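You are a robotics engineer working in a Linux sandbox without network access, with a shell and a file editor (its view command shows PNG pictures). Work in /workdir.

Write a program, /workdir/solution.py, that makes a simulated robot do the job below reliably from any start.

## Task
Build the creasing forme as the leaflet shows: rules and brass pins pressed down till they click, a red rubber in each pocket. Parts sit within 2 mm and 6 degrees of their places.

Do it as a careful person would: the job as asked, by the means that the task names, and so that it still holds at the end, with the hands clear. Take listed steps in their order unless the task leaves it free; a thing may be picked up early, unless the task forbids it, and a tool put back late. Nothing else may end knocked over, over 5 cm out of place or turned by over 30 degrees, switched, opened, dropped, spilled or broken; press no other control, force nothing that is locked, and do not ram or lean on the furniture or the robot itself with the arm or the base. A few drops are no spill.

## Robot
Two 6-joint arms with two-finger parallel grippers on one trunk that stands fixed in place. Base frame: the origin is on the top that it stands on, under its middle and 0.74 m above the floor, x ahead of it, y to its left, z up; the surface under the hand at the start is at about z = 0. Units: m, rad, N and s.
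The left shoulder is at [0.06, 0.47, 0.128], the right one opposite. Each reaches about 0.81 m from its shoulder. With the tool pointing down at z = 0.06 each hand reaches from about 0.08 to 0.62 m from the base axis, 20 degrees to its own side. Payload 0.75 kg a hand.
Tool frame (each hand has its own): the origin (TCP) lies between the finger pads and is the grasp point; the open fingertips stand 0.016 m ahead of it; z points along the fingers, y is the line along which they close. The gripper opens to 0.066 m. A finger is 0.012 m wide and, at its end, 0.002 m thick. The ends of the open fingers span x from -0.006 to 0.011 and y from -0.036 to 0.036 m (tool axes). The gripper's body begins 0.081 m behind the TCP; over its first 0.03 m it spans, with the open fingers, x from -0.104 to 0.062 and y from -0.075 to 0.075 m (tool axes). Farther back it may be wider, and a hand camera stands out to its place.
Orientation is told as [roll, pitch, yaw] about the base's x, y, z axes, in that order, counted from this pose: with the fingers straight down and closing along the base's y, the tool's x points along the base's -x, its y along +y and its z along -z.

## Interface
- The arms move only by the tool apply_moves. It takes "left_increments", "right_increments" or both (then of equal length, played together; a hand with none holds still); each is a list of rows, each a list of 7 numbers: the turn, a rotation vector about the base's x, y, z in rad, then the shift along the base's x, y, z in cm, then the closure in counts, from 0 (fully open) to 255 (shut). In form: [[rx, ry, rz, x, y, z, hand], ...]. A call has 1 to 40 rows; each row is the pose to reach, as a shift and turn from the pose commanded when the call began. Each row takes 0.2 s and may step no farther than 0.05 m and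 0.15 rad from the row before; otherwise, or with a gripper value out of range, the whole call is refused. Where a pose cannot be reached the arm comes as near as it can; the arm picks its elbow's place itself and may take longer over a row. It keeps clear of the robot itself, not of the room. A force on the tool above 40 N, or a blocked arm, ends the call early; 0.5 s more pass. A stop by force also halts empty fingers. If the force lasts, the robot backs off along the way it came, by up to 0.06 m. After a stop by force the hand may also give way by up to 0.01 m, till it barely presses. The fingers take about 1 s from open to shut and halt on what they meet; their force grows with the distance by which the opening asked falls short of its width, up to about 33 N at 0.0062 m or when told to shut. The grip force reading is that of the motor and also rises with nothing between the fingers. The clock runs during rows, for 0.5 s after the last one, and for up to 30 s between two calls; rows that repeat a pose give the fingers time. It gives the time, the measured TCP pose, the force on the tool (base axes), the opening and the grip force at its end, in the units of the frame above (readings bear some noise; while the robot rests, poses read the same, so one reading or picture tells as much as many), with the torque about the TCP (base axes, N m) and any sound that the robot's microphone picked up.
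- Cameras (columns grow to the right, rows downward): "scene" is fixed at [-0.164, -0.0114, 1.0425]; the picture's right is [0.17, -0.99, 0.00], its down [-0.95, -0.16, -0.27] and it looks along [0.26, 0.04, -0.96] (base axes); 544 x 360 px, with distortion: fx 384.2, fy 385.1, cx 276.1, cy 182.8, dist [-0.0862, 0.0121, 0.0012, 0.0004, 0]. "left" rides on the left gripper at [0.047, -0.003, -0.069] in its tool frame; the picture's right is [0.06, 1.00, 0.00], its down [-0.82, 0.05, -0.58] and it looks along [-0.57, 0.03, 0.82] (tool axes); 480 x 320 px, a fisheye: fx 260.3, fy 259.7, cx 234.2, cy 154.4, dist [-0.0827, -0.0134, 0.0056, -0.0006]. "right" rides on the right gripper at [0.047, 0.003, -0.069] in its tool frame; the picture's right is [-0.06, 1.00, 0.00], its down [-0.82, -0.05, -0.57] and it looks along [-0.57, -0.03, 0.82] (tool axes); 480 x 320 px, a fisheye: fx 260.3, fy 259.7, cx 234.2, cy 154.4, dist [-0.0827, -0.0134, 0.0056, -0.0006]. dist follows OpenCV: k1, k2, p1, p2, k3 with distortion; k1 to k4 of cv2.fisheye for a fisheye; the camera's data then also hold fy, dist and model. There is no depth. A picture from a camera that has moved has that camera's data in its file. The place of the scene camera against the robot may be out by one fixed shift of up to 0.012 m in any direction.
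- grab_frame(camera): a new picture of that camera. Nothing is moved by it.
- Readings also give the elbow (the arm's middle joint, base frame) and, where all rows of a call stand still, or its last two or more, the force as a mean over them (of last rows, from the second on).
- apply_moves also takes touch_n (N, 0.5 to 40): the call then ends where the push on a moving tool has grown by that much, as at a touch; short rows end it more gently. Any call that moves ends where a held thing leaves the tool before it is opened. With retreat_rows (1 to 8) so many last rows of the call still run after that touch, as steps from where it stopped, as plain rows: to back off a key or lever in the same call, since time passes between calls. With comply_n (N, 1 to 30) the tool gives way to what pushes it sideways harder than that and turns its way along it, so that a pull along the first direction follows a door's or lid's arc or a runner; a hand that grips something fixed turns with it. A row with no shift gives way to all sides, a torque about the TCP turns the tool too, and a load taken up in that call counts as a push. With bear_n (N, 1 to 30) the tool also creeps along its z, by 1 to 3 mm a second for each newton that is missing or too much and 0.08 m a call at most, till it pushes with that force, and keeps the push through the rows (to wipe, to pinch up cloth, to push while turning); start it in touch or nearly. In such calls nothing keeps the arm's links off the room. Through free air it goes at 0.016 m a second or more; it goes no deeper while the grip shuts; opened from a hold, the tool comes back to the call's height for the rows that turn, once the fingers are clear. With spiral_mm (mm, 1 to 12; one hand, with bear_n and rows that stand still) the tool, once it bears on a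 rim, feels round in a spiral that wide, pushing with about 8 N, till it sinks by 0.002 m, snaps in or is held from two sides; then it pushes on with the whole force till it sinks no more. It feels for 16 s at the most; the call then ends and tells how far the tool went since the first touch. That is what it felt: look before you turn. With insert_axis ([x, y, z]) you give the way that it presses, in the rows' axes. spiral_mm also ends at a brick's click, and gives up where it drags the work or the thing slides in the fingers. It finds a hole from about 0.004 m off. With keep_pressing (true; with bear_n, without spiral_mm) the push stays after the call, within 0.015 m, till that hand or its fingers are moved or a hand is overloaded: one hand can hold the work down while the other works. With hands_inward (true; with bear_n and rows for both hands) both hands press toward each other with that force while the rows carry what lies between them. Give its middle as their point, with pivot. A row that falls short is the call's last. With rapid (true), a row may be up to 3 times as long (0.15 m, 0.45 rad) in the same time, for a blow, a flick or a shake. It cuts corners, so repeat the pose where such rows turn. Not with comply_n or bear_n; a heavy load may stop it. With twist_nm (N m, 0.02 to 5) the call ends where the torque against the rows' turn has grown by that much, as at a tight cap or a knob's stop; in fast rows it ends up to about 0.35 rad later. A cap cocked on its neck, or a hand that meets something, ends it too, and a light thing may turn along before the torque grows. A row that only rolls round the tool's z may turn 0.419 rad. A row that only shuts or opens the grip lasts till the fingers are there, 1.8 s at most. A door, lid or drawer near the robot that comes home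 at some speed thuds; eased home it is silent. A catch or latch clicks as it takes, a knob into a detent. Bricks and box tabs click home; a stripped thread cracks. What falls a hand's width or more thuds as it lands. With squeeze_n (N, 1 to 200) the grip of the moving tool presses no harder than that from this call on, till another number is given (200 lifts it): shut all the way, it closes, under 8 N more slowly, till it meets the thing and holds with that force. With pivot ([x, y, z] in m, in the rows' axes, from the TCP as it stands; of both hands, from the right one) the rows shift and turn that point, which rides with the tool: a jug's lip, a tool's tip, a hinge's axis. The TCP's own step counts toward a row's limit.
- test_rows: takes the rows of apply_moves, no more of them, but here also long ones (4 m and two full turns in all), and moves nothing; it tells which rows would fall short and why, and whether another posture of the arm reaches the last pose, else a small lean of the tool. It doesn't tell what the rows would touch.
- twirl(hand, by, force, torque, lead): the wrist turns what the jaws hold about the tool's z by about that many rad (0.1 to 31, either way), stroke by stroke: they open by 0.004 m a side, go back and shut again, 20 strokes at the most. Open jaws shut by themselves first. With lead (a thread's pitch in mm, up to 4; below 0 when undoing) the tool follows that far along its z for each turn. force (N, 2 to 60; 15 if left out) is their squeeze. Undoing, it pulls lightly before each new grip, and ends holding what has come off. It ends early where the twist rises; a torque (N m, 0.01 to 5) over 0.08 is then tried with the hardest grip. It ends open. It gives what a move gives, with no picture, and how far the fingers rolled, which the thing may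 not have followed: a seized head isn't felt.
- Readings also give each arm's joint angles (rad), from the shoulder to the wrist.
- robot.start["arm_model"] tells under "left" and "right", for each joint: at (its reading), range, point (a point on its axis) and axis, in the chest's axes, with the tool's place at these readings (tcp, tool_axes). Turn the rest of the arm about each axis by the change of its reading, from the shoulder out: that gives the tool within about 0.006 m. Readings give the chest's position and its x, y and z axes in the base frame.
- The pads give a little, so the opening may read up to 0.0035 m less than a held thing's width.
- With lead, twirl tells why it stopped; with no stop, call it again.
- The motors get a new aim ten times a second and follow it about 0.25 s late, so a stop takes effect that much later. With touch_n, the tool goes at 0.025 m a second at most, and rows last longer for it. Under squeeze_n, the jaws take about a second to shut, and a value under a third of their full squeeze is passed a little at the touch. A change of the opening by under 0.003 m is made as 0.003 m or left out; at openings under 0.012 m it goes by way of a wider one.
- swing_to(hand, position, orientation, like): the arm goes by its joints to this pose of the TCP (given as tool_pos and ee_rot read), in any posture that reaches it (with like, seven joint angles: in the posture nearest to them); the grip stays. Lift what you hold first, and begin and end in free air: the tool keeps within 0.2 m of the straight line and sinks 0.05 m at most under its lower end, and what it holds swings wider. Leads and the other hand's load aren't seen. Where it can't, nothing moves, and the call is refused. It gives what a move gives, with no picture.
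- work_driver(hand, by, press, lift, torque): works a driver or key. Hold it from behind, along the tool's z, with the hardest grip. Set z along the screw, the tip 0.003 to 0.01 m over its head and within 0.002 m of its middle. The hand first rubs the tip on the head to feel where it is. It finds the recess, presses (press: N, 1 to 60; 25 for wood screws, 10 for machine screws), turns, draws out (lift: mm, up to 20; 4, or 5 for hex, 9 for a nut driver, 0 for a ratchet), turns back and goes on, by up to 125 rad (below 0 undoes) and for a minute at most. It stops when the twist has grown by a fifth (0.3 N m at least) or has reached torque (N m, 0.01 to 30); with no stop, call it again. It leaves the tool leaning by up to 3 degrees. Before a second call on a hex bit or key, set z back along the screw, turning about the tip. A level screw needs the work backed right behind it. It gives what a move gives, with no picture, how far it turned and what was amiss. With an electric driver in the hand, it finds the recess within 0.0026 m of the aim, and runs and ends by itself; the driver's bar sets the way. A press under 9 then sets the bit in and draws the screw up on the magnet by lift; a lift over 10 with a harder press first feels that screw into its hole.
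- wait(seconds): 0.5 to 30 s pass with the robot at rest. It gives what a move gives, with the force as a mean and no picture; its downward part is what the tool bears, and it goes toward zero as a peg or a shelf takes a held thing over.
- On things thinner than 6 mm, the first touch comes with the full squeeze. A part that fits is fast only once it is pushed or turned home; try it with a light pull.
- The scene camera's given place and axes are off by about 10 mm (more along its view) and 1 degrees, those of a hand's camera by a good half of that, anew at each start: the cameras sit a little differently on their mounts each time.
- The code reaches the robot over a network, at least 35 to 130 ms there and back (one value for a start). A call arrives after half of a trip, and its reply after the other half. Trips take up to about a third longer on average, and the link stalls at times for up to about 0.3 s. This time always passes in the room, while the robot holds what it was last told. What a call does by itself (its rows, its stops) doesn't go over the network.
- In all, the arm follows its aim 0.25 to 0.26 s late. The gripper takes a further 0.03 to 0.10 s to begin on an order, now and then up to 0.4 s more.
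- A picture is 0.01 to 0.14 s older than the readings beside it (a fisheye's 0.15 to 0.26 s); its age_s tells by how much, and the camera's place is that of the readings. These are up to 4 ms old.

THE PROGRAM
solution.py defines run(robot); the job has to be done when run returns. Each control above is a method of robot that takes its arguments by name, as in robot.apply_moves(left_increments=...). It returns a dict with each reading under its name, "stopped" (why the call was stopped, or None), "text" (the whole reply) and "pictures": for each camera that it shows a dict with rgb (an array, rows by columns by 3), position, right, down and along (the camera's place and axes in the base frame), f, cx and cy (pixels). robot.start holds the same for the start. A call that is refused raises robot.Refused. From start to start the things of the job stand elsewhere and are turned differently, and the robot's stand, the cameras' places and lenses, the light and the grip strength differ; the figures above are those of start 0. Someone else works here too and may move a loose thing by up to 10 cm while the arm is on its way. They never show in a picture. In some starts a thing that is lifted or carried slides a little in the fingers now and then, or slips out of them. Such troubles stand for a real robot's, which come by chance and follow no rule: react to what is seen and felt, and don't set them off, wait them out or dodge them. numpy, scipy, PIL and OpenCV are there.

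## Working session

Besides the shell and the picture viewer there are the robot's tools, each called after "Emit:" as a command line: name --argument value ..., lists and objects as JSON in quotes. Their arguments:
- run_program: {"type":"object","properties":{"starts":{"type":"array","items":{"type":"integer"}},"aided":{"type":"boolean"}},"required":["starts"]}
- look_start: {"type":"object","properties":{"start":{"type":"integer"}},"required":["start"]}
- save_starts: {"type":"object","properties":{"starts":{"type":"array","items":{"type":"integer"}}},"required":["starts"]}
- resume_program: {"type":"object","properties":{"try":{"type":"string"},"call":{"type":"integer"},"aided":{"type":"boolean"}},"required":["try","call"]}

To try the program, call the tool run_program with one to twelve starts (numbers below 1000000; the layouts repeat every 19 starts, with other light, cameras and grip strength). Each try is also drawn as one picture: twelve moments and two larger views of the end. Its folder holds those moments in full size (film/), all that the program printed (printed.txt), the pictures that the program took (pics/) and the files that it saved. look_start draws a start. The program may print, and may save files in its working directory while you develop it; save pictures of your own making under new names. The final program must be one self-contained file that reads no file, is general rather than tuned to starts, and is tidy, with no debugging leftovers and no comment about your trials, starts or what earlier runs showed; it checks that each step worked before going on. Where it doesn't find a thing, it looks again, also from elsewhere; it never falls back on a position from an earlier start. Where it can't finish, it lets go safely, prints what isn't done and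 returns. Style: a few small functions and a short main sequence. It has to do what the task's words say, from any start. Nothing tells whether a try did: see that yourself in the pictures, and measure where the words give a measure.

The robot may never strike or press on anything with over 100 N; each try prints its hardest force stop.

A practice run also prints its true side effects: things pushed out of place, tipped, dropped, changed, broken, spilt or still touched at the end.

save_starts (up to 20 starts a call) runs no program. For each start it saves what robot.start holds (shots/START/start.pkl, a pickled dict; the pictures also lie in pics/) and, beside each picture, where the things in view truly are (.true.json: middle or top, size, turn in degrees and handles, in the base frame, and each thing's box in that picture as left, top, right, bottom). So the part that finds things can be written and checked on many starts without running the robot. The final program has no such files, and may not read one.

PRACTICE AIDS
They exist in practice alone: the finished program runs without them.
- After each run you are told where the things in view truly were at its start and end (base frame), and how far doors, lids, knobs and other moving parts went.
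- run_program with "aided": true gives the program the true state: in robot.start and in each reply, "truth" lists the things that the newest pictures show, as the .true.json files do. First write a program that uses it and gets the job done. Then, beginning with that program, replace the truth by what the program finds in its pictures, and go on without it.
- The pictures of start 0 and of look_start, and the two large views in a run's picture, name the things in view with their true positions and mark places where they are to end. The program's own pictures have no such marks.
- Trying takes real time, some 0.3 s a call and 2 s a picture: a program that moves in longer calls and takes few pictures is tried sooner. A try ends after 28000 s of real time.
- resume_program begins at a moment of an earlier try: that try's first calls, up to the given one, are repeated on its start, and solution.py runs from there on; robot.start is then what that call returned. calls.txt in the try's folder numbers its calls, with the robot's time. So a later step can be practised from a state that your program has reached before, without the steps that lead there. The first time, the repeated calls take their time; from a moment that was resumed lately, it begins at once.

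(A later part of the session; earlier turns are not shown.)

```bash
cd /workdir && cat src/30_arm.py src/40_find.py
```

```text
# ---------------------------------------------------------------- an arm

JOINTS = [0, 1, 3, 4, 5, 6]
STIFFNESS = np.array([43, 265, 227, 10, 37, 10])
SLACK = np.array([0.3, 2.5, 0.5, 0.3, 0.3, 0.3]) / 1000
FULL_OPENING = 66 * MM
STRETCHED = 0.55


def detour(points, centre, room):
    """Bends a line of points so that it keeps this much room round an upright obstacle, as far as its ends allow."""
    out = (points - centre) * [1, 1, 0]
    distance, along = np.linalg.norm(out, axis=1), np.linalg.norm(points - points[0], axis=1)
    wanted = np.minimum(room, np.minimum(distance[0] + along, distance[-1] + along[::-1]))
    return points + unit(out) * np.maximum(wanted - distance, 0)[:, None]


class Arm:
    """Moves one arm and sees with its camera. Poses are true ones: the readings, corrected by what the camera saw."""

    def __init__(self, robot, side):
        model, chest = robot.start['arm_model'][side], np.array(robot.start['chest position'])
        self.robot, self.side, self.other, self.parked = robot, side, None, False
        self.grip, self.load, self.held, self.heard, self.failed_at = 0, None, None, '', []
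        self.home, self.range = np.array(model['at'])[JOINTS], np.array(model['range'])[JOINTS]
        self.axes, self.points = unit(np.array(model['axis'])[JOINTS]), np.array(model['point'])[JOINTS] + chest
        self.home_tool = from_axes(model['tool_axes'], model['tcp'] + chest)
        self.shoulder = self.points[1]
        self.offsets, self.way = np.zeros(6), np.zeros(6)
        self.read(robot.start)
        self.settle()
        self.camera = inv(self.forward(self.joints)) @ Picture(robot.start['pictures'][side]).pose

    def read(self, reply):
        self.reply = reply
        self.joints = np.array(reply[self.side + '_joint angles'])[JOINTS]
        self.opening = reply[self.side + '_opening']
        self.heard += str(reply.get('heard', ''))

    @property
    def clicked(self):
        return self.heard.rfind('snap') > self.heard.rfind('pop')

    def forward(self, joints, jacobian=False):
        T, axes, points = np.eye(4), [], []
        turns = Rotation.from_rotvec(self.axes * (joints - self.home)[:, None]).as_matrix()
        for axis, point, turn in zip(self.axes, self.points, turns):
            axes.append(T[:3, :3] @ axis)
            points.append(apply(T, point))
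            T[:3, 3] += T[:3, :3] @ (point - turn @ point)
            T[:3, :3] = T[:3, :3] @ turn
        T = T @ self.home_tool
        return (T, np.hstack([axes, np.cross(axes, T[:3, 3] - points)]).T) if jacobian else T

    @property
    def tool(self):
        return self.forward(self.joints + self.offsets)

    def heading(self, point):
        """The yaw at which the hand's camera looks away from the shoulder."""
        return np.arctan2(*(point[:2] - self.shoulder[:2])[::-1])

    def solve(self, target, seed=None):
        """The joint readings that truly put the tool at the target, elbow up; None if there are none."""
        if seed is None:
            bearing = self.heading(target[:3, 3])
            roll = (yaw_of(target @ DOWN) - bearing + np.pi) % (2 * np.pi) - np.pi
            waist = self.home[0] + self.axes[0, 2] * (bearing - self.heading(self.points[4]))
            seed = np.array([waist, 0.3, 1.6, 0, 1.2, np.sign(self.axes[5, 2]) * roll])
        joints = seed + self.offsets
        for _ in range(20):
            T, J = self.forward(joints, True)
            error = gap(T, target)
            if abs(error).max() < 1e-5:
                joints = joints - self.offsets
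                return joints if (abs(joints - self.range.mean(1)) < np.diff(self.range)[:, 0] / 2 - 0.04).all() else None
            step = np.linalg.solve(J.T @ J + 1e-6 * np.eye(6), J.T @ error)
            joints = joints + step / max(1, abs(step).max() / 0.4)
        return None

    def crowding(self, T):
        """By how much the hand, at this tool pose, is too near its arm's base or the camera pole."""
        low, high, middle, front = apply(T, np.array([[0, 0, -55], [0, 0, -200], [0, 0, -90], [-100, 0, -95]]) * MM)[:, :2]
        base = min(np.linalg.norm(point - self.shoulder[:2]) for point in (low, high))
        behind_pole = 0.112 - middle[0] if middle[1] * self.shoulder[1] < 0 else 0
        return max(0, 0.175 - base, 0.11 - np.linalg.norm(middle), 0.05 - np.linalg.norm(front), behind_pole)

    def command(self, joints, wrench=np.zeros(6)):
        """The aim that brings the soft joints to these angles against sag and friction, and exerts a wrench there."""
        T, J = self.forward(joints + self.offsets, True)
        reach = np.linalg.norm((T[:3, 3] - self.shoulder)[:2])
        sag = np.array([0, 3 - 60 * reach, -7, 0, 0, 0]) / 1000
        play = np.array([2, 8 + 25 * reach, 5.8, 2.2, 2.7, 3.5]) / 1000
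        return joints + sag + self.way * play + J.T @ wrench / STIFFNESS

    def settle(self):
        """In free air: takes the place that the arm has reached as the one it was sent to."""
        self.want, self.turned, self.aim = self.joints, self.joints, self.command(self.joints)

    def relax(self):
        """In touch: stops pushing, and stays where it is."""
        self.want, self.turned, self.way = self.joints, self.joints, np.zeros(6)
        self.play([self.joints], rest=0)

    def play(self, path, wrenches=None, rest=2, **options):
        """Leads the joints through a list of angles and lets them come to rest."""
        aims = [self.aim]
        for joints, wrench in zip(path, wrenches or np.zeros((len(path), 6))):
            before = self.way[1]
            self.turned = np.where(self.way * (joints - self.turned) > 0, joints, self.turned)
            self.way = np.where(abs(joints - self.turned) > SLACK, np.sign(joints - self.turned), self.way)
            if self.way[1] != before:
                aims.append(self.command(self.want, wrench))
            self.want = joints
            aims.append(self.command(joints, wrench))
        poses = [self.forward(self.aim)]
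        for a, b in zip(aims, aims[1:]):
            step = gap(self.forward(a), self.forward(b))
            count = 1 + int(max(np.linalg.norm(step[:3]) / 0.145, np.linalg.norm(step[3:]) / 0.048))
            poses += [self.forward(q) for q in np.linspace(a, b, count + 1)[1:]]
        poses, self.aim = poses + poses[-1:] * rest, aims[-1]
        for first in range(0, len(poses) - 1, 40):
            rows = [[*(gap(poses[first], T) * [1, 1, 1, 100, 100, 100]).tolist(), self.grip] for T in poses[first + 1:first + 41]]
            fault = self.send(rows, options)
            if fault:
                self.way = np.zeros(6)
                self.settle()
                raise Trouble(fault)

    def send(self, rows, options):
        """Plays rows on the robot; gives what went wrong, if anything did."""
        try:
            self.read(self.robot.apply_moves(**{self.side + '_increments': rows}, **options))
        except self.robot.Refused as refusal:
            return str(refusal)
        brief(self)
        return self.reply['stopped'] or 'out of reach' in self.reply['text'] and 'the arm fell short'

    def follow(self, targets, forces=None, point=None, dead=(0, 0.012), **options):
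        """Leads the tool through poses, pushing with these forces at a point. The shoulder, which sticks the most, is not
        turned for a step within its dead band, onward and back: the tool leans a little about the point instead."""
        path, wrenches = [self.want], []
        for target, force in zip(targets, np.zeros((len(targets), 3)) if forces is None else forces):
            joints, lever = self.solve(target, path[-1]), np.zeros(3) if point is None else point - target[:3, 3]
            if joints is None:
                raise Trouble('a pose is out of reach')
            back = path[-1][1] - joints[1]
            if -dead[0] < back * self.way[1] < dead[1] and self.way[1]:
                J = self.forward(joints + self.offsets, True)[1]
                lean = np.linalg.solve(J, np.r_[J[:3, 1], np.cross(lever, J[:3, 1])])
                joints = joints + lean * back / lean[1]
            path.append(joints)
            wrenches.append(np.r_[np.cross(lever, force), force])
        self.play(path[1:], wrenches, **options)

    def go(self, target, step=35 * MM, **options):
        """Goes on a straight line to a pose in free air."""
        start = self.forward(self.want + self.offsets)
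        way = gap(start, target)
        count = 1 + int(max(np.linalg.norm(way[:3]) / 0.13, np.linalg.norm(way[3:]) / step))
        self.follow([moved(start, way * (k + 1) / count) for k in range(count)], **options)
        self.settle()

    def travel(self, target, parking=False):
        """Goes to a pose above the work, whichever way round the wrist has to turn, once the other arm, if empty, is away."""
        goal, self.parked = self.solve(target), False
        if goal is None:
            raise Trouble('a pose is out of reach')
        if not parking and not self.other.load:
            self.other.park()
        start = self.forward(self.want + self.offsets)[:3, 3]
        count = 1 + int(max(np.linalg.norm(target[:3, 3] - start) / (42 * MM), np.linalg.norm(gap(self.tool, target)[:3]) / 0.13,
                            abs(goal - self.want)[5] / 0.2))
        path, points = [], detour(detour(np.linspace(start, target[:3, 3], count + 1), self.shoulder, 0.21), np.zeros(3), 0.16)
        for joints, point in zip(np.linspace(self.want, goal, count + 1)[1:], points[1:]):
            T = self.forward(joints + self.offsets)
            T[:3, 3] = point
            straight = self.solve(T, joints)
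            path.append(joints if straight is None else straight)
        self.play(path)
        self.settle()

    def rise(self, height):
        """Goes straight up, at first slowly, from where the tool is; by the shoulder alone where there is no straight way.
        If it is stopped once clear of the work, as by the robot's own body, it steps toward the middle of its reach."""
        start, J = self.forward(self.joints + self.offsets, True)
        self.settle()
        path = [self.joints]
        for z in (2 * MM, 6 * MM, 11 * MM, 17 * MM, height):
            joints = self.solve(at(z=z) @ start, path[-1])
            if joints is None or abs(joints - path[-1]).max() > 0.4:
                joints = path[-1] + np.eye(6)[1] * (start[2, 3] + z - self.forward(path[-1] + self.offsets)[2, 3]) / J[5, 1]
            path.append(joints)
        try:
            self.play(path[1:], rest=0)
        except Trouble as trouble:
            if self.tool[2, 3] < 50 * MM or 'left the tool' in str(trouble):
                raise
            out = (start[:3, 3] - self.shoulder) * [1, 1, 0]
            aside = at(*unit(out) * np.sign(0.28 - np.linalg.norm(out)) * 35 * MM)
            self.follow([aside @ self.tool, aside @ at(z=height) @ start])
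        self.settle()

    def park(self):
        if not self.parked:
            point = self.shoulder + [0.25, 0, 0.11]
            self.travel(at(*point) @ DOWN, parking=True)
            self.parked = True

    def open_to(self, width):
        """Sets the opening for the moves to come."""
        self.grip = int(round(255 * (1 - width / FULL_OPENING)))

    def look(self, masked=True):
        reply = self.robot.grab_frame(camera=self.side)
        self.heard += str(reply.get('heard', ''))
        pic = Picture(reply['pictures'][self.side])
        rows, columns = np.indices(pic.free.shape)
        pic.free[np.hypot(columns - pic.centre[0], rows - pic.centre[1]) > 0.88 * pic.focal[0]] = 0
        for side in (1, -1) * masked:
            pic.hide(pic.pixels(apply(inv(self.camera), finger_outline(self.opening, side))), 3)
        pic.pose = self.tool @ self.camera
        return pic


# ---------------------------------------------------------------- finding things

CELL = 3 * MM
GRID = np.stack(np.meshgrid(np.arange(-0.15, 0.75, CELL), np.arange(-0.6, 0.6, CELL), 0), -1)[:, :, 0]
WIDE, NEAR = (16, 12, 8, 5, 3, 2), (8, 5, 3, 2)


def colours(pic):
    r, g, b = np.moveaxis(cv2.GaussianBlur(pic.rgb, (0, 0), 0.7).astype(np.float32) + 4, -1, 0)
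    wood = np.where(r > 250, r > 1.12 * b, (r > 1.06 * g) & (r > 1.25 * b)) & (r < 1.5 * g) & (r > 70) & (b > 0.3 * r)
    green = (g > 1.06 * r) & (g > 1.04 * b)
    red = (r > np.interp(r, (170, 250), (1.7, 1.3)) * np.maximum(g, b)) & (r > 50)
    return [(mask & (pic.free > 0)).astype(np.float32) for mask in (wood, green, red, ~(wood | green | red) & (g > 60))]


def spot_boards(pic, size, avoid=(), steel=False):
    """Rough poses, best first, of wooden or steel rectangles of this size on the green top."""
    pixels = pic.pixels(apply(inv(pic.pose) @ at(z=BOARD_TOP), GRID))
    wood, green, _, grey = (pic.sample(mask, pixels) for mask in colours(pic))
    stuff, least = (grey, 0.5) if steel else (wood, 0.25)
    half = int(np.hypot(*size) / 2 / CELL) + 8
    u, v = np.meshgrid(*[np.arange(-half, half + 1) * CELL] * 2)
    yaws, scores = np.arange(0, 90 if size[0] == size[1] else 180, 3) * DEG, []
    for a in yaws:
        out = np.maximum(abs(u * np.cos(a) + v * np.sin(a)) - size[0] / 2, abs(v * np.cos(a) - u * np.sin(a)) - size[1] / 2)
        body, rim, ring = (m / m.sum() for m in (out < 0, (out < 0) & (out > -15 * MM), (out > 3 * MM) & (out < 20 * MM)))
        scores.append(cv2.filter2D(stuff, -1, (body + rim) / 2 - ring, borderType=cv2.BORDER_CONSTANT)
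                      - cv2.filter2D(green, -1, (body + rim) / 2, borderType=cv2.BORDER_CONSTANT))
    scores, found = np.array(scores), []
    for board in avoid:
        inside = abs(apply(inv(board.place_for(None)), GRID)[..., :2]) < board.size / 2 + 40 * MM
        scores[:, inside.all(-1)] = -1
    while len(found) < 3 and scores.max() > least:
        a, i, j = np.unravel_index(scores.argmax(), scores.shape)
        found.append(at(*GRID[i, j, :2], BOARD_TOP, yaws[a]))
        scores[:, np.linalg.norm(GRID - GRID[i, j], axis=-1) < 0.12] = -1
    return found


def spot_rubbers(pic):
    """Rough poses of red things of a rubber's size that stand on the green top."""
    _, green, red, _ = colours(pic)
    count, _, stats, centres = cv2.connectedComponentsWithStats(np.uint8(red))
    found = []
    for k in range(1, count):
        point = pic.ground(centres[k], RUBBER.size[2] / 2)
        area = stats[k, cv2.CC_STAT_AREA] * (np.linalg.norm(point - pic.pose[:3, 3]) / pic.focal[0]) ** 2
        ring = circle(at(*point[:2]), 35 * MM)[:, 0]
        if 200 < area / MM ** 2 < 1300 and pic.sample(green, pic.pixels(apply(inv(pic.pose), ring))).mean() > 0.3:
            found.append(at(*point[:2], RUBBER.size[2]))
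    return found


def filled(pic, T, seat):
    """How much of a seat's part shows, by its colour, where its top belongs; None if that is out of view."""
    length, width, _ = seat.kind.size
    across = -1 * MM, 0, 1 * MM, -width - 5 * MM, width + 5 * MM
    probes = np.array([[[x, y, 0] for y in across] for x in np.linspace(-0.4, 0.4, 9) * length])
    pixels = pic.pixels(apply(T @ seat.top, probes))
    r, g, b = (pic.sample(channel, pixels) + 4 for channel in np.moveaxis(np.float32(pic.rgb), -1, 0))
    tint = (r - b) / (r + b)
    if seat.kind is RUBBER:
        match = r[:, 1] > 1.6 * g[:, 1]
    elif seat.kind is PIN:
        match = (tint[:, :3].max(1) > tint[:, 3:].min(1) + 0.12) & (r[:, 1] > 0.3 * r[:, 3:].max(1))
    else:
        match = (tint[:, :3].min(1) < 0.6 * tint[:, 3:].max(1)) & (r[:, :3].min(1) > 0.3 * r[:, 3:].min(1))
    in_view = pic.sample(pic.free, pixels[:, 1]) > 0
    return match[in_view].mean() if in_view.sum() > 2 else None


def agreement(pic, T, board):
    """How well the picture bears out which seats of a board are full."""
    shown = [(filled(pic, T, seat), seat.full) for seat in board.seats]
    return np.mean([0.5] + [share if full else 1 - share for share, full in shown if share is not None])


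def most_hits(fits):
    return max(fits, key=lambda fit: fit.hits.sum())


def nearby(T, step):
    return [at(x * step, y * step) @ T for x, y in ((0, 0), (1, 1), (1, -1), (-1, 1), (-1, -1))]


def viewpoint(arm, point, distance, turn=0.0, slant=22 * DEG):
    """A reachable tool pose from which the camera sees the point at this slant to the fingers' direction."""
    back = at(*distance * np.array([np.sin(slant), 0, -np.cos(slant)]) - arm.camera[:3, 3])
    views = {lean: at(*point, arm.heading(point)) @ pose((0, -lean * DEG, 0)) @ at(yaw=turn) @ DOWN @ back for lean in range(-45, 41, 5)}
    for lean in sorted(views, key=lambda lean: abs(lean + 10) + 5 * arm.crowding(views[lean]) / MM):
        joints = arm.solve(views[lean])
        if joints is not None and joints[2] > STRETCHED:
            return views[lean]
    raise Trouble('no view of a thing is within reach')


def views_of(arm, point, distance, opening, slant=22 * DEG):
    """Pictures of a place from above, the hand turned in different ways, or from as near to that as the arm gets."""
    arm.open_to(opening)
    for turn in (0, 40, -40):
        with suppress(Trouble):
            arm.travel(viewpoint(arm, point, distance, turn * DEG, slant))
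        yield arm.look()


def nearest_arm(arms, T):
    return min(arms, key=lambda arm: np.linalg.norm(arm.shoulder - T[:3, 3]))


def look_around(arms):
    """Pictures of the top: the scene camera's, then the hands' from several places."""
    for arm in arms:
        arm.park()
    yield Picture(arms[0].robot.grab_frame(camera='scene')['pictures']['scene'])
    for distance, spots in ((0.32, ((75, 0.28), (100, 0.3), (35, 0.3))), (0.42, ((0, 0.26), (15, 0.45), (55, 0.48)))):
        for arm, (bearing, reach) in product(arms, spots):
            turned = at(*arm.shoulder[:2], 0, -np.sign(arm.shoulder[1]) * bearing * DEG)
            yield next(views_of(arm, apply(turned, [reach, 0, 0]), distance, FULL_OPENING))


def search(arms, name, spot, confirm):
    """Looks around until a closer look confirms something spotted."""
    for pic in look_around(arms):
        for rough in spot(pic):
            with suppress(Trouble):
                return confirm(nearest_arm(arms, rough), rough)
    raise Trouble(f'the {name} was not found')


def levelled(T):
    return at(*T[:2, 3], BOARD_TOP, yaw_of(T))


def identify(pic, boards, rough):
    """The board that fits the picture best near a rough place, and its fit."""
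    size = boards[0].size
    spots = [T for T in spot_boards(pic, size) if np.linalg.norm(gap(T, rough)[3:]) < 0.15]
    turns = np.arange(0, 360, 90 if size[0] == size[1] else 180) * DEG
    guesses = [inv(pic.pose) @ T @ at(yaw=turn) for spot in spots[:1] + [rough] for T in nearby(spot, 9 * MM) for turn in turns]
    fits = [(board, board.fit(pic, guess, doubt_of(5, 30), WIDE)) for board in boards for guess in guesses]
    return max(fits, key=lambda pair: pair[1].hits.sum() * agreement(pic, pair[1].pose, pair[0]))


def survey(arm, boards, rough, least=0.45):
    """Looks at a place from above; gives which of the boards lies there, having found its pose.
    A first fit only shows how the camera is truly tilted: it may have the wrong board, or the right one turned round."""
    for pic in views_of(arm, rough[:3, 3], 0.27, FULL_OPENING, 26 * DEG):
        first = identify(pic, boards, rough)[1].pose
        level = levelled(pic.pose @ first)
        pic.pose = level @ inv(first)
        board, fit = identify(pic, boards, level)
        say('survey', board.name, fit.hits.sum(), '%.2f %.2f' % (fit.share, agreement(pic, fit.pose, board)), show(gap(at(), arm.tool @ arm.camera @ fit.pose)))
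        if fit.share > least and agreement(pic, fit.pose, board) > 0.6:
            board.pose[arm] = arm.tool @ arm.camera @ fit.pose
            return board
    raise Trouble('no board is where one seemed to be')


def survey_loose(arm, thing, rough):
    """Looks from above at the place where a rubber or a fallen rule seemed to be, and finds its pose."""
    for pic in views_of(arm, rough[:3, 3], 0.21, 40 * MM):
        for spot in sorted(thing.spot(pic), key=lambda T: np.linalg.norm(gap(T, rough)[3:])):
            fit = most_hits(thing.fit(pic, inv(pic.pose) @ spot @ T, doubt_of(3, 6), NEAR) for T in thing.variants)
            say(thing.name, fit.hits.sum(), round(fit.share, 2), show(gap(at(), pic.pose @ fit.pose)))
            note(what='loose', pic=pic.pose, fit=fit, board=thing.name, spot=spot)
            if fit.share > thing.least:
                thing.pose = {arm: pic.pose @ fit.pose}
                return thing
    raise Trouble(f'no {thing.name} is where one seemed to be')


def sight(arm, board, wide=False):
    """Brings the arm's idea of a board's pose up to date from one picture."""
    pic, guess = arm.look(), board.place_for(arm)
    free = pic.free.copy()
    if arm.load:
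        pic.hide(cv2.convexHull(np.float32(pic.pixels(apply(inv(arm.camera) @ arm.held, arm.load.corners)))), 2)

    def credible(fit):
        return arm not in board.anchor or np.linalg.norm(gap(pic.pose, board.anchor[arm] @ inv(fit.pose))[3:]) < 13 * MM

    fit = near = board.fit(pic, inv(pic.pose) @ guess, doubt_of(1, 3), NEAR)
    if wide and fit.share < 0.8:
        others = [board.fit(pic, inv(pic.pose) @ T, doubt_of(2, 15), WIDE) for T in nearby(board.anchor.get(arm, guess), 8 * MM)]
        fit = max([near] + others, key=lambda fit: credible(fit) * fit.hits.sum() * (1.15 if fit is near else 1))
    note(what='sight', pic=pic.pose, fit=fit, board=board.name, camera=arm.camera, full=[s.full for s in board.seats], held=arm.held, load=arm.load and arm.load.name)
    say('      sight', board.name, fit.hits.sum(), '%.2f' % fit.share, show(gap(arm.tool, guess @ inv(fit.pose) @ inv(arm.camera))))
    seen = credible(fit) and (fit.share > 0.45 or fit.hits.sum() > 45 and not wide)
    if not seen and not board.fixed and (wide or fit.seen > 60):
        raise Trouble(f'the {board.name} was not seen')
    board.pose[arm], pic.free, pic.share = pic.pose @ fit.pose if seen else guess, free, fit.share
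    return pic


def find_camera(arm):
    """Finds the camera's place on the gripper from how it sees the fingers."""
    pic, model = arm.look(masked=False), finger_model(arm.opening)
    shifts = np.array(list(product(range(-30, 31, 5), range(-20, 21, 5), range(-32, 33, 8)))) * MM
    guesses = [at(*shift) @ inv(arm.camera) for shift in shifts]
    fit = most_hits(fit_pose(pic, pic.light, T, model, doubt_of(0.6, 8), WIDE) for T in guesses)
    say('fingers', fit.hits.sum(), fit.share, show(gap(arm.camera, inv(fit.pose))))
    if fit.share < 0.78:
        raise Trouble('the fingers were not seen')
    arm.camera = inv(fit.pose)


def find_offsets(arm, forme, views):
    """Finds the joints' offsets with which all views, each joint angles and a pose seen, show one level forme."""
    def misses(v):
        errors = [gap(arm.forward(q + v[:6]), at(v[6], v[7], BOARD_TOP, v[8]) @ inv(T) @ inv(arm.camera)) for q, T in views]
        return np.r_[(errors / doubt_of(0.2, 1)).ravel(), v[:6] / (3 * DEG)]

    start = forme.pose[arm]
    best = least_squares(misses, np.r_[arm.offsets, start[:2, 3], yaw_of(start)], loss='soft_l1').x
    say('offsets', np.degrees(best[:6]), best[6:8] * 1000, np.degrees(best[8]), abs(misses(best)[:-6].reshape(-1, 6)).max(0))
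    arm.offsets, forme.pose[arm] = best[:6], at(best[6], best[7], BOARD_TOP, best[8])


def calibrate(arm, forme, rough):
    """Gets to know an arm and its camera from several views of the forme."""
    forme.anchor.pop(arm, None)
    survey(arm, [forme], rough, 0.55)
    views = [(arm.joints, inv(arm.tool @ arm.camera) @ forme.pose[arm])]
    arm.open_to(40 * MM)
    for count, (turn, distance, shift) in enumerate(((0, 0.18, 0.03), (-50, 0.2, 0.06), (50, 0.2, 0.06), (0, 0.2, 0.12))):
        find_offsets(arm, forme, views)
        middle = forme.pose[arm][:3, 3]
        arm.go(viewpoint(arm, middle + shift * unit(arm.shoulder - middle) * [1, 1, 0], distance, turn * DEG, 10 * DEG))
        if not count:
            find_camera(arm)
            find_offsets(arm, forme, views)
        if sight(arm, forme, wide=True).share > 0.6:
            views.append((arm.joints, inv(arm.tool @ arm.camera) @ forme.pose[arm]))
    if len(views) < 4:
        raise Trouble('the forme was not seen well')
    find_offsets(arm, forme, views)
    forme.anchor[arm] = forme.pose[arm]
```

```bash
cd /workdir && sed -n 1,290p src/50_work.py
```

```text
# ---------------------------------------------------------------- choosing arm and grip

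HOVER = 45 * MM
LEANS = (0, 10, -10, 20, -20, 28, -28, 35, -35)
Move = namedtuple('Move', 'cost arm grip source seat turn target target_turn')


def tips_at(depth, lean, yaw=0.0):
    """The tool's pose in a part's frame, its lowest fingertip corner that far below the part's top."""
    return at(z=5.5 * MM * abs(np.sin(lean)) - depth, yaw=yaw) @ pose((0, -lean, 0)) @ DOWN @ at(z=-FINGERTIP)


def grip_of(kind, lean, across=0):
    return tips_at(kind.grip_depth + abs(lean) / 20 * MM, lean * DEG, across * DEG)


def lean_of(grip):
    return np.arctan2(grip[0, 2], -grip[2, 2])


def overhang(T):
    """How far the hand, at this tool pose in the forme's frame, juts toward the leaflet that leans behind the forme."""
    hand = apply(T, HAND)
    return max(0, (hand[:, 1] - 0.5 * hand[:, 2] - 0.13 - np.maximum(abs(hand[:, 0]) - 0.2, 0)).max())


def strain(arm, forme, T):
    """How awkward it is to work at a tool pose: near the end of the reach, near the robot or the leaflet, or tried in vain."""
    joints = arm.solve(at(z=HOVER) @ T)
    if joints is None or joints[2] < STRETCHED or arm.solve(T, joints) is None:
        return np.inf
    failures = sum((abs(gap(T, other)) < doubt_of(7, 15)).all() for other in arm.failed_at)
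    return (8 * max(0, 1.05 - joints[2], 3.2 - 4 * joints[2], 0.75 - joints[4]) + (joints[5] / 2.4) ** 6 + 2 * joints[3] ** 2
            + overhang(inv(forme.place_for(arm)) @ T) / (10 * MM) + arm.crowding(T) / (4 * MM) + 3 * failures)


def tilting_strain(arm, top, grip):
    """How awkward it is to tilt a pin at its hole, toward the easier side."""
    poses = [top @ pose((side * PIN.tilt[0], 0, 0)) @ grip for side in (1, -1)]
    return min(arm.crowding(T) / (4 * MM) + 5 * (q is None or q[2] < 0.7) for T, q in zip(poses, map(arm.solve, poses)))


def best_turn(arm, forme, board, seat, grip, entering=False):
    """The cost and the turn of the easiest way round to hold a part in its seat."""
    top = board.place_for(arm) @ seat.top
    turns = arm.heading(top[:3, 3]) - yaw_of(top) + np.array([0, -40, 40, -80, 80]) * DEG if seat.kind is PIN else (0, np.pi)
    costs = [strain(arm, forme, top @ at(yaw=turn) @ grip) + 0.01 * k for k, turn in enumerate(turns)]
    if entering and seat.kind is PIN:
        costs = [cost + tilting_strain(arm, top @ at(yaw=turn), grip) for cost, turn in zip(costs, turns)]
    return min(zip(costs, turns))


def best_move(arms, forme, source, seats, target):
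    """The easiest way for one arm to bring a part from one of these seats to a seat of the forme."""
    best = Move(np.inf, *[None] * 7)
    for lean, arm, across in product(LEANS, arms, (0, 90) if target.kind is RUBBER else (0,)):
        grip, extra = grip_of(target.kind, lean, across), abs(lean) / 10 + across / 60
        cost, target_turn = best_turn(arm, forme, forme, target, grip, True) if extra < best.cost else (np.inf, 0)
        for seat in seats if cost + extra < best.cost else ():
            more, turn = best_turn(arm, forme, source, seat, grip)
            if cost + extra + more < best.cost:
                best = Move(cost + extra + more, arm, grip, source, seat, turn, target, target_turn)
    return best


def entry_strain(forme, move, goal):
    return abs(lean_of(move.grip)) / (10 * DEG) + best_turn(move.arm, forme, forme, goal, move.grip, True)[0]


def changes_grip(forme, move, goal):
    """Whether a pin is better taken anew on its way: if its move ends short of its hole, or another grip suits that far better."""
    spot = Seat(PIN, *move.target.beside[:2, 3] / MM, proud=PIN.size[2])
    onward = best_move([move.arm, move.arm.other], forme, forme, [spot], goal)
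    return onward.arm and (move.target is not goal or entry_strain(forme, move, goal) > entry_strain(forme, onward, goal) + 2.2)


def plan(arms, forme, source, kind):
    """The hardest empty seat, and the first move toward it: straight there, or into another empty seat on the way."""
    seats = [seat for seat in source.seats_for(kind) if seat.full]
    direct = {target: best_move(arms, forme, source, seats, target) for target in forme.seats_for(kind) if not target.full}
    goal = max(direct, key=lambda target: direct[target].cost)
    routes = [[direct[goal]]]
    if direct[goal].cost > 3:
        routes += [[first, best_move(arms, forme, forme, [stop], goal)] for stop, first in direct.items() if stop is not goal]
    return goal, min(routes, key=lambda route: sum(move.cost + 2 for move in route))[0]


# ---------------------------------------------------------------- handling a part

def width_in(grip, kind):
    return abs(grip[:3, 1]) @ kind.size


def approach(arm, board, where, heights, up=np.array([0, 0, 1])):
    """Steps down to a tool pose given in the board's frame, correcting by sight, till it is there."""
    for count, height in enumerate(heights + heights[-1:] * 2, 1):
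        goal = at(*up * height * MM) @ where
        arm.go(board.pose[arm] @ goal)
        sight(arm, board)
        miss = gap(goal, inv(board.pose[arm]) @ arm.tool)
        if count >= len(heights) and np.linalg.norm(miss[3:] * [1, 1, 0.7]) < 1.4 * MM:
            break


def holds(arm):
    width = arm.load and width_in(inv(arm.held), arm.load)
    return bool(width) and max(width - 5 * MM, 0.6 * MM) < arm.opening < width + 1.5 * MM


def close_on(arm, kind, top, grip):
    """Shuts the fingers on the part whose top is at this pose."""
    off = gap(inv(grip), inv(arm.tool) @ top)
    arm.open_to(0)
    arm.play([], squeeze_n=kind.squeeze)
    arm.load, arm.held = kind, moved(inv(grip), off * [0, 1, 0, 1, 0, 1])
    say('  closed', kind.name, show(off), 'opening', arm.opening)
    if not holds(arm):
        raise Trouble(f'the {kind.name} was not gripped')


def let_go(arm, play=7 * MM):
    arm.open_to(width_in(inv(arm.held), arm.load) + play)
    arm.load = arm.held = None
    arm.play([])


def pick(arm, board, seat, turn, grip):
    top = seat.top @ at(z=0.6 * seat.high, yaw=turn)
    arm.open_to(width_in(grip, seat.kind) + (7 if board.fixed else 14) * MM)
    arm.travel(board.place_for(arm) @ at(z=HOVER) @ top @ grip)
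    sight(arm, board, wide=True)
    approach(arm, board, top @ grip, (20, 7, 0))
    seat.full, seat.high = False, 0
    close_on(arm, seat.kind, board.pose[arm] @ top, grip)


def pull_out(arm, board):
    """Pulls the held part clear of a board in small steps, straight up and no harder than needed, so that it does not bind."""
    start, force, most = arm.tool, 1.5, 0
    depth = 1.5 * MM - foot_of(arm, board.pose[arm])[2, 3]
    while most < depth and force < 30:
        arm.want = arm.turned = arm.joints
        arm.follow([at(z=most + 3 * MM) @ start], [[0, 0, force]], dead=(0, 0))
        height = gap(start, arm.tool)[5]
        say('      pull %.1f of %.1f' % (force, depth * 1000), show(gap(start, arm.tool)), arm.reply[arm.side + '_ft_force'])
        force, most = 1.4 * force + 1 if height < most + 0.7 * MM else force, max(most, height)


def draw_out(arm, rubber):
    """Draws a rubber that stands too near the arm's base out to a free place, the hand leaning away from the base."""
    pic, start = arm.look(), rubber.pose[arm][:3, 3]
    green, lanes = colours(pic)[1], []
    for turn in np.array([0, 20, -20, 40, -40, 55, -55]) * DEG:
        lane = at(*start[:2], 0, arm.heading(start) + turn)
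        floor = apply(inv(pic.pose) @ lane, np.array([[x, y, 0] for x in range(30, 95, 6) for y in range(-30, 31, 6)]) * MM)
        clear, hidden = (pic.sample(mask, pic.pixels(floor)).mean() for mask in (green, 1.0 - pic.free))
        lanes.append((clear + 0.8 * hidden - 0.02 * abs(turn), apply(lane, [62 * MM, 0, start[2]])))
    free, end = max(lanes, key=lambda lane: lane[0])
    say('draw out', start * 1000, end * 1000, [round(float(l[0]), 2) for l in lanes])
    if free < 0.85:
        raise Trouble('there is no room beside a rubber')
    first, last = (at(*point, arm.heading(point)) @ tips_at(11 * MM, -30 * DEG) for point in (start, end))
    arm.open_to(46 * MM)
    arm.travel(first @ at(z=-60 * MM))
    sight(arm, rubber, wide=True)
    first = at(*rubber.pose[arm][:2, 3] - start[:2]) @ first
    out = (arm.forward(arm.command(arm.solve(first)))[:3, 3] - arm.shoulder) * [1, 1, 0]
    first[:3, 3] += unit(out) * max(0, 0.124 - np.linalg.norm(out))
    say('  radius', np.linalg.norm(out))
    arm.go(first, step=12 * MM)
    arm.open_to(0)
    arm.play([], squeeze_n=12)
    say('  opening', arm.opening, truth_near(arm))
    arm.follow([at(z=5 * MM) @ moved(first, gap(first, last) * share) for share in np.linspace(0, 1, 6)] + [last])
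    arm.open_to(46 * MM)
    arm.play([])
    arm.rise(HOVER)
    return at(*end)


def steps_at(pic, image, outlines, inner, outer):
    """By how much the image exceeds, so many pixels within the upper and the lower end of each outline, what lies beyond."""
    ends = np.take_along_axis(outlines, outlines[..., 1:].argsort(1)[:, [0, -1]], 1)
    inside, beyond = (np.mean([pic.sample(image, ends + [[u, v], [u, -v]], np.nan) for u in (-1, 0, 1)], 0) for v in (inner, -outer))
    return np.nan_to_num(inside - beyond)


def pin_likeness(pic, outlines):
    """How well each outline fits a held pin: the brass ends at its foot, and its top is an even disc with a sharp rim."""
    colour, rim = pic.log_colour(), outlines[:, PIN.corners[:, 2] == 0]
    spokes = rim - rim.mean(1, keepdims=True)
    normals = unit(spokes / np.maximum(abs(spokes).max(1, keepdims=True), 1) ** 2)
    across = normals * np.minimum(1.2, 0.6 * (spokes * normals).sum(-1, keepdims=True))
    places = rim + across, rim - across, np.hstack([rim - 0.7 * spokes, rim - 0.3 * spokes])
    outer, inner, disc = (np.array([pic.sample(image, pixels) for image in colour]) for pixels in places)
    sharpness = np.log(np.linalg.norm(outer - inner, axis=0) + 0.05).mean(1)
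    mottle = np.log(np.linalg.norm(disc - disc.mean(2, keepdims=True), axis=0).mean(1) + 0.03)
    foot = steps_at(pic, np.minimum(np.tanh(np.subtract(*colour[PIN.tint]) / 2), 0.35), outlines, 1.5, 1.5)[:, 0]
    return np.exp(6 * foot + 2.5 * sharpness - 0.5 * mottle)


def likeness(pic, kind, outlines):
    """How well each outline fits a held part: its tint ends there."""
    if kind is PIN:
        return pin_likeness(pic, outlines)
    return steps_at(pic, np.tanh(np.subtract(*pic.log_colour()[kind.tint]) / 2), outlines, 2.3, 0.7).sum(1)


def check_hold(arm, pic):
    """Finds how far the part has slid sideways in the fingers, and a pin swung; a swing too small to be sure of counts as none."""
    kind = arm.load
    section = apply(arm.held, kind.corners[kind.corners[:, 2] == 0] if kind in RULES else kind.corners) * [1, kind is PIN, 1]
    slides, swings = np.array(list(product(np.arange(-10, 10, 0.2), np.arange(-48, 49, 1.5) if kind is PIN else [0]))).T
    pads, level = at(z=FINGERTIP - 4 * MM), np.cross([0, 1, 0], arm.held[:3, 2])
    shifts = [pads @ pose((0, swing * DEG, 0), level * slide * MM) @ inv(pads) for slide, swing in zip(slides, swings)]
    outlines = pic.pixels(np.array([apply(inv(arm.camera) @ shift, section) for shift in shifts]))
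    scores = likeness(pic, kind, outlines) * np.exp(-0.5 * ((slides / 8) ** 2 + (swings / 40) ** 2))
    say('  raw swing', swings[scores.argmax()]) if kind is PIN else 0
    if abs(swings[scores.argmax()]) < 7:
        scores[swings != 0] = 0
    say('  hold', round(scores.max(), 3), round(slides[scores.argmax()], 1), swings[scores.argmax()], truth_near(arm))
    note(what='hold', fit=dict(pose=inv(arm.camera) @ shifts[scores.argmax()] @ arm.held, hits=np.ones(1)), camera=arm.camera, held=arm.held, load=kind.name)
    if scores.max() > 0.025:
        arm.held = shifts[scores.argmax()] @ arm.held


def foot_of(arm, mouth):
    """The pose of the held part's underside, seen from a seat's mouth."""
    return inv(mouth) @ arm.tool @ arm.held @ at(z=-arm.load.size[2])


def tool_for(arm, foot):
    return foot @ at(z=arm.load.size[2]) @ inv(arm.held)


def tamp(arm, forme, beside):
    """Presses the held part on the board, which shows how deep it sits in the fingers, and levels a lightly held one."""
    approach(arm, forme, tool_for(arm, beside), (9,))
    spot = forme.pose[arm] @ beside
    targets = [tool_for(arm, spot @ at(z=height * MM)) for height in (5, 2, 0, -1, -1.5)]
    arm.follow(targets, np.linspace([0, 0, 0], [0, 0, -4], 5), spot[:3, 3], squeeze_n=PIN.squeeze if arm.load is PIN else 20)
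    arm.play([], squeeze_n=arm.load.squeeze)
    sight(arm, forme)
    foot = gap(at(), foot_of(arm, forme.pose[arm] @ beside))
    say('  tamp', show(foot), truth_near(arm))
    height, swing = arm.load.size[2], abs(arm.held[1, :3])
    arm.held = arm.held @ at(z=-height) @ pose(-foot[:3] * swing, (0, 0, -foot[5])) @ at(z=height)


def tipped(arm, foot):
    """A pose for the held part's foot; tipped, no more than a pin recovers from, if the hand would lean down onto other parts."""
    lean = lean_of(inv(arm.held))
    return foot @ pose((0, np.clip(lean - np.clip(lean, -37 * DEG, 42 * DEG), -12 * DEG, 12 * DEG) * (arm.load is PIN), 0))


def stand(arm, forme, seat, turn):
    """Stands the held part beside a seat and lets go of it, and leaves a pin; gives the place where it stands."""
    tamp(arm, forme, tipped(arm, seat.beside @ at(yaw=turn)))
    foot = foot_of(arm, forme.pose[arm])
    spot = Seat(arm.load, *foot[:2, 3] / MM, yaw_of(foot) / DEG, arm.load.size[2], True)
    arm.relax()
    let_go(arm, (7 if spot.kind is PIN else 5) * MM)
    arm.settle()
    if spot.kind is PIN:
        spot.goal = seat.goal
        forme.spots.append(spot)
        say('  stood', show(gap(at(), foot)), truth_near(arm))
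        arm.rise(HOVER)
    return spot


def regrip(arm, forme, spot, grip):
    """Takes a part anew that was just stood on the board: a pin from above, any other without leaving its sides."""
    if spot.kind is PIN:
        pick(arm, forme, spot, 0, grip)
        tamp(arm, forme, spot.pose)
    else:
        approach(arm, forme, spot.top @ grip, (0,))
        close_on(arm, spot.kind, forme.pose[arm] @ spot.top, grip)


# A part goes in corner first: the corner is swept against the seat's side and then its end, and the part is set upright.
# Each stage leads to a row in so many steps. Its second half is repeated if the corner then stands too high or too deep.
#                       shift (mm)       share of tilt  push (N)         steps  highest
#                       along across up  roll pitch     along across up
RULE_ENTRY = np.array([[-3.0, -1.7, 2.0, 1, 1, 0.0, 0.0, 0.0, 0, 0.0],
                       [-3.0, -1.7, -1.0, 1, 1, 0.0, 0.0, -0.7, 2, 0.3],
                       [-3.0, 0.5, -1.7, 1, 1, 0.0, 0.8, -1.1, 4, -0.6],
```

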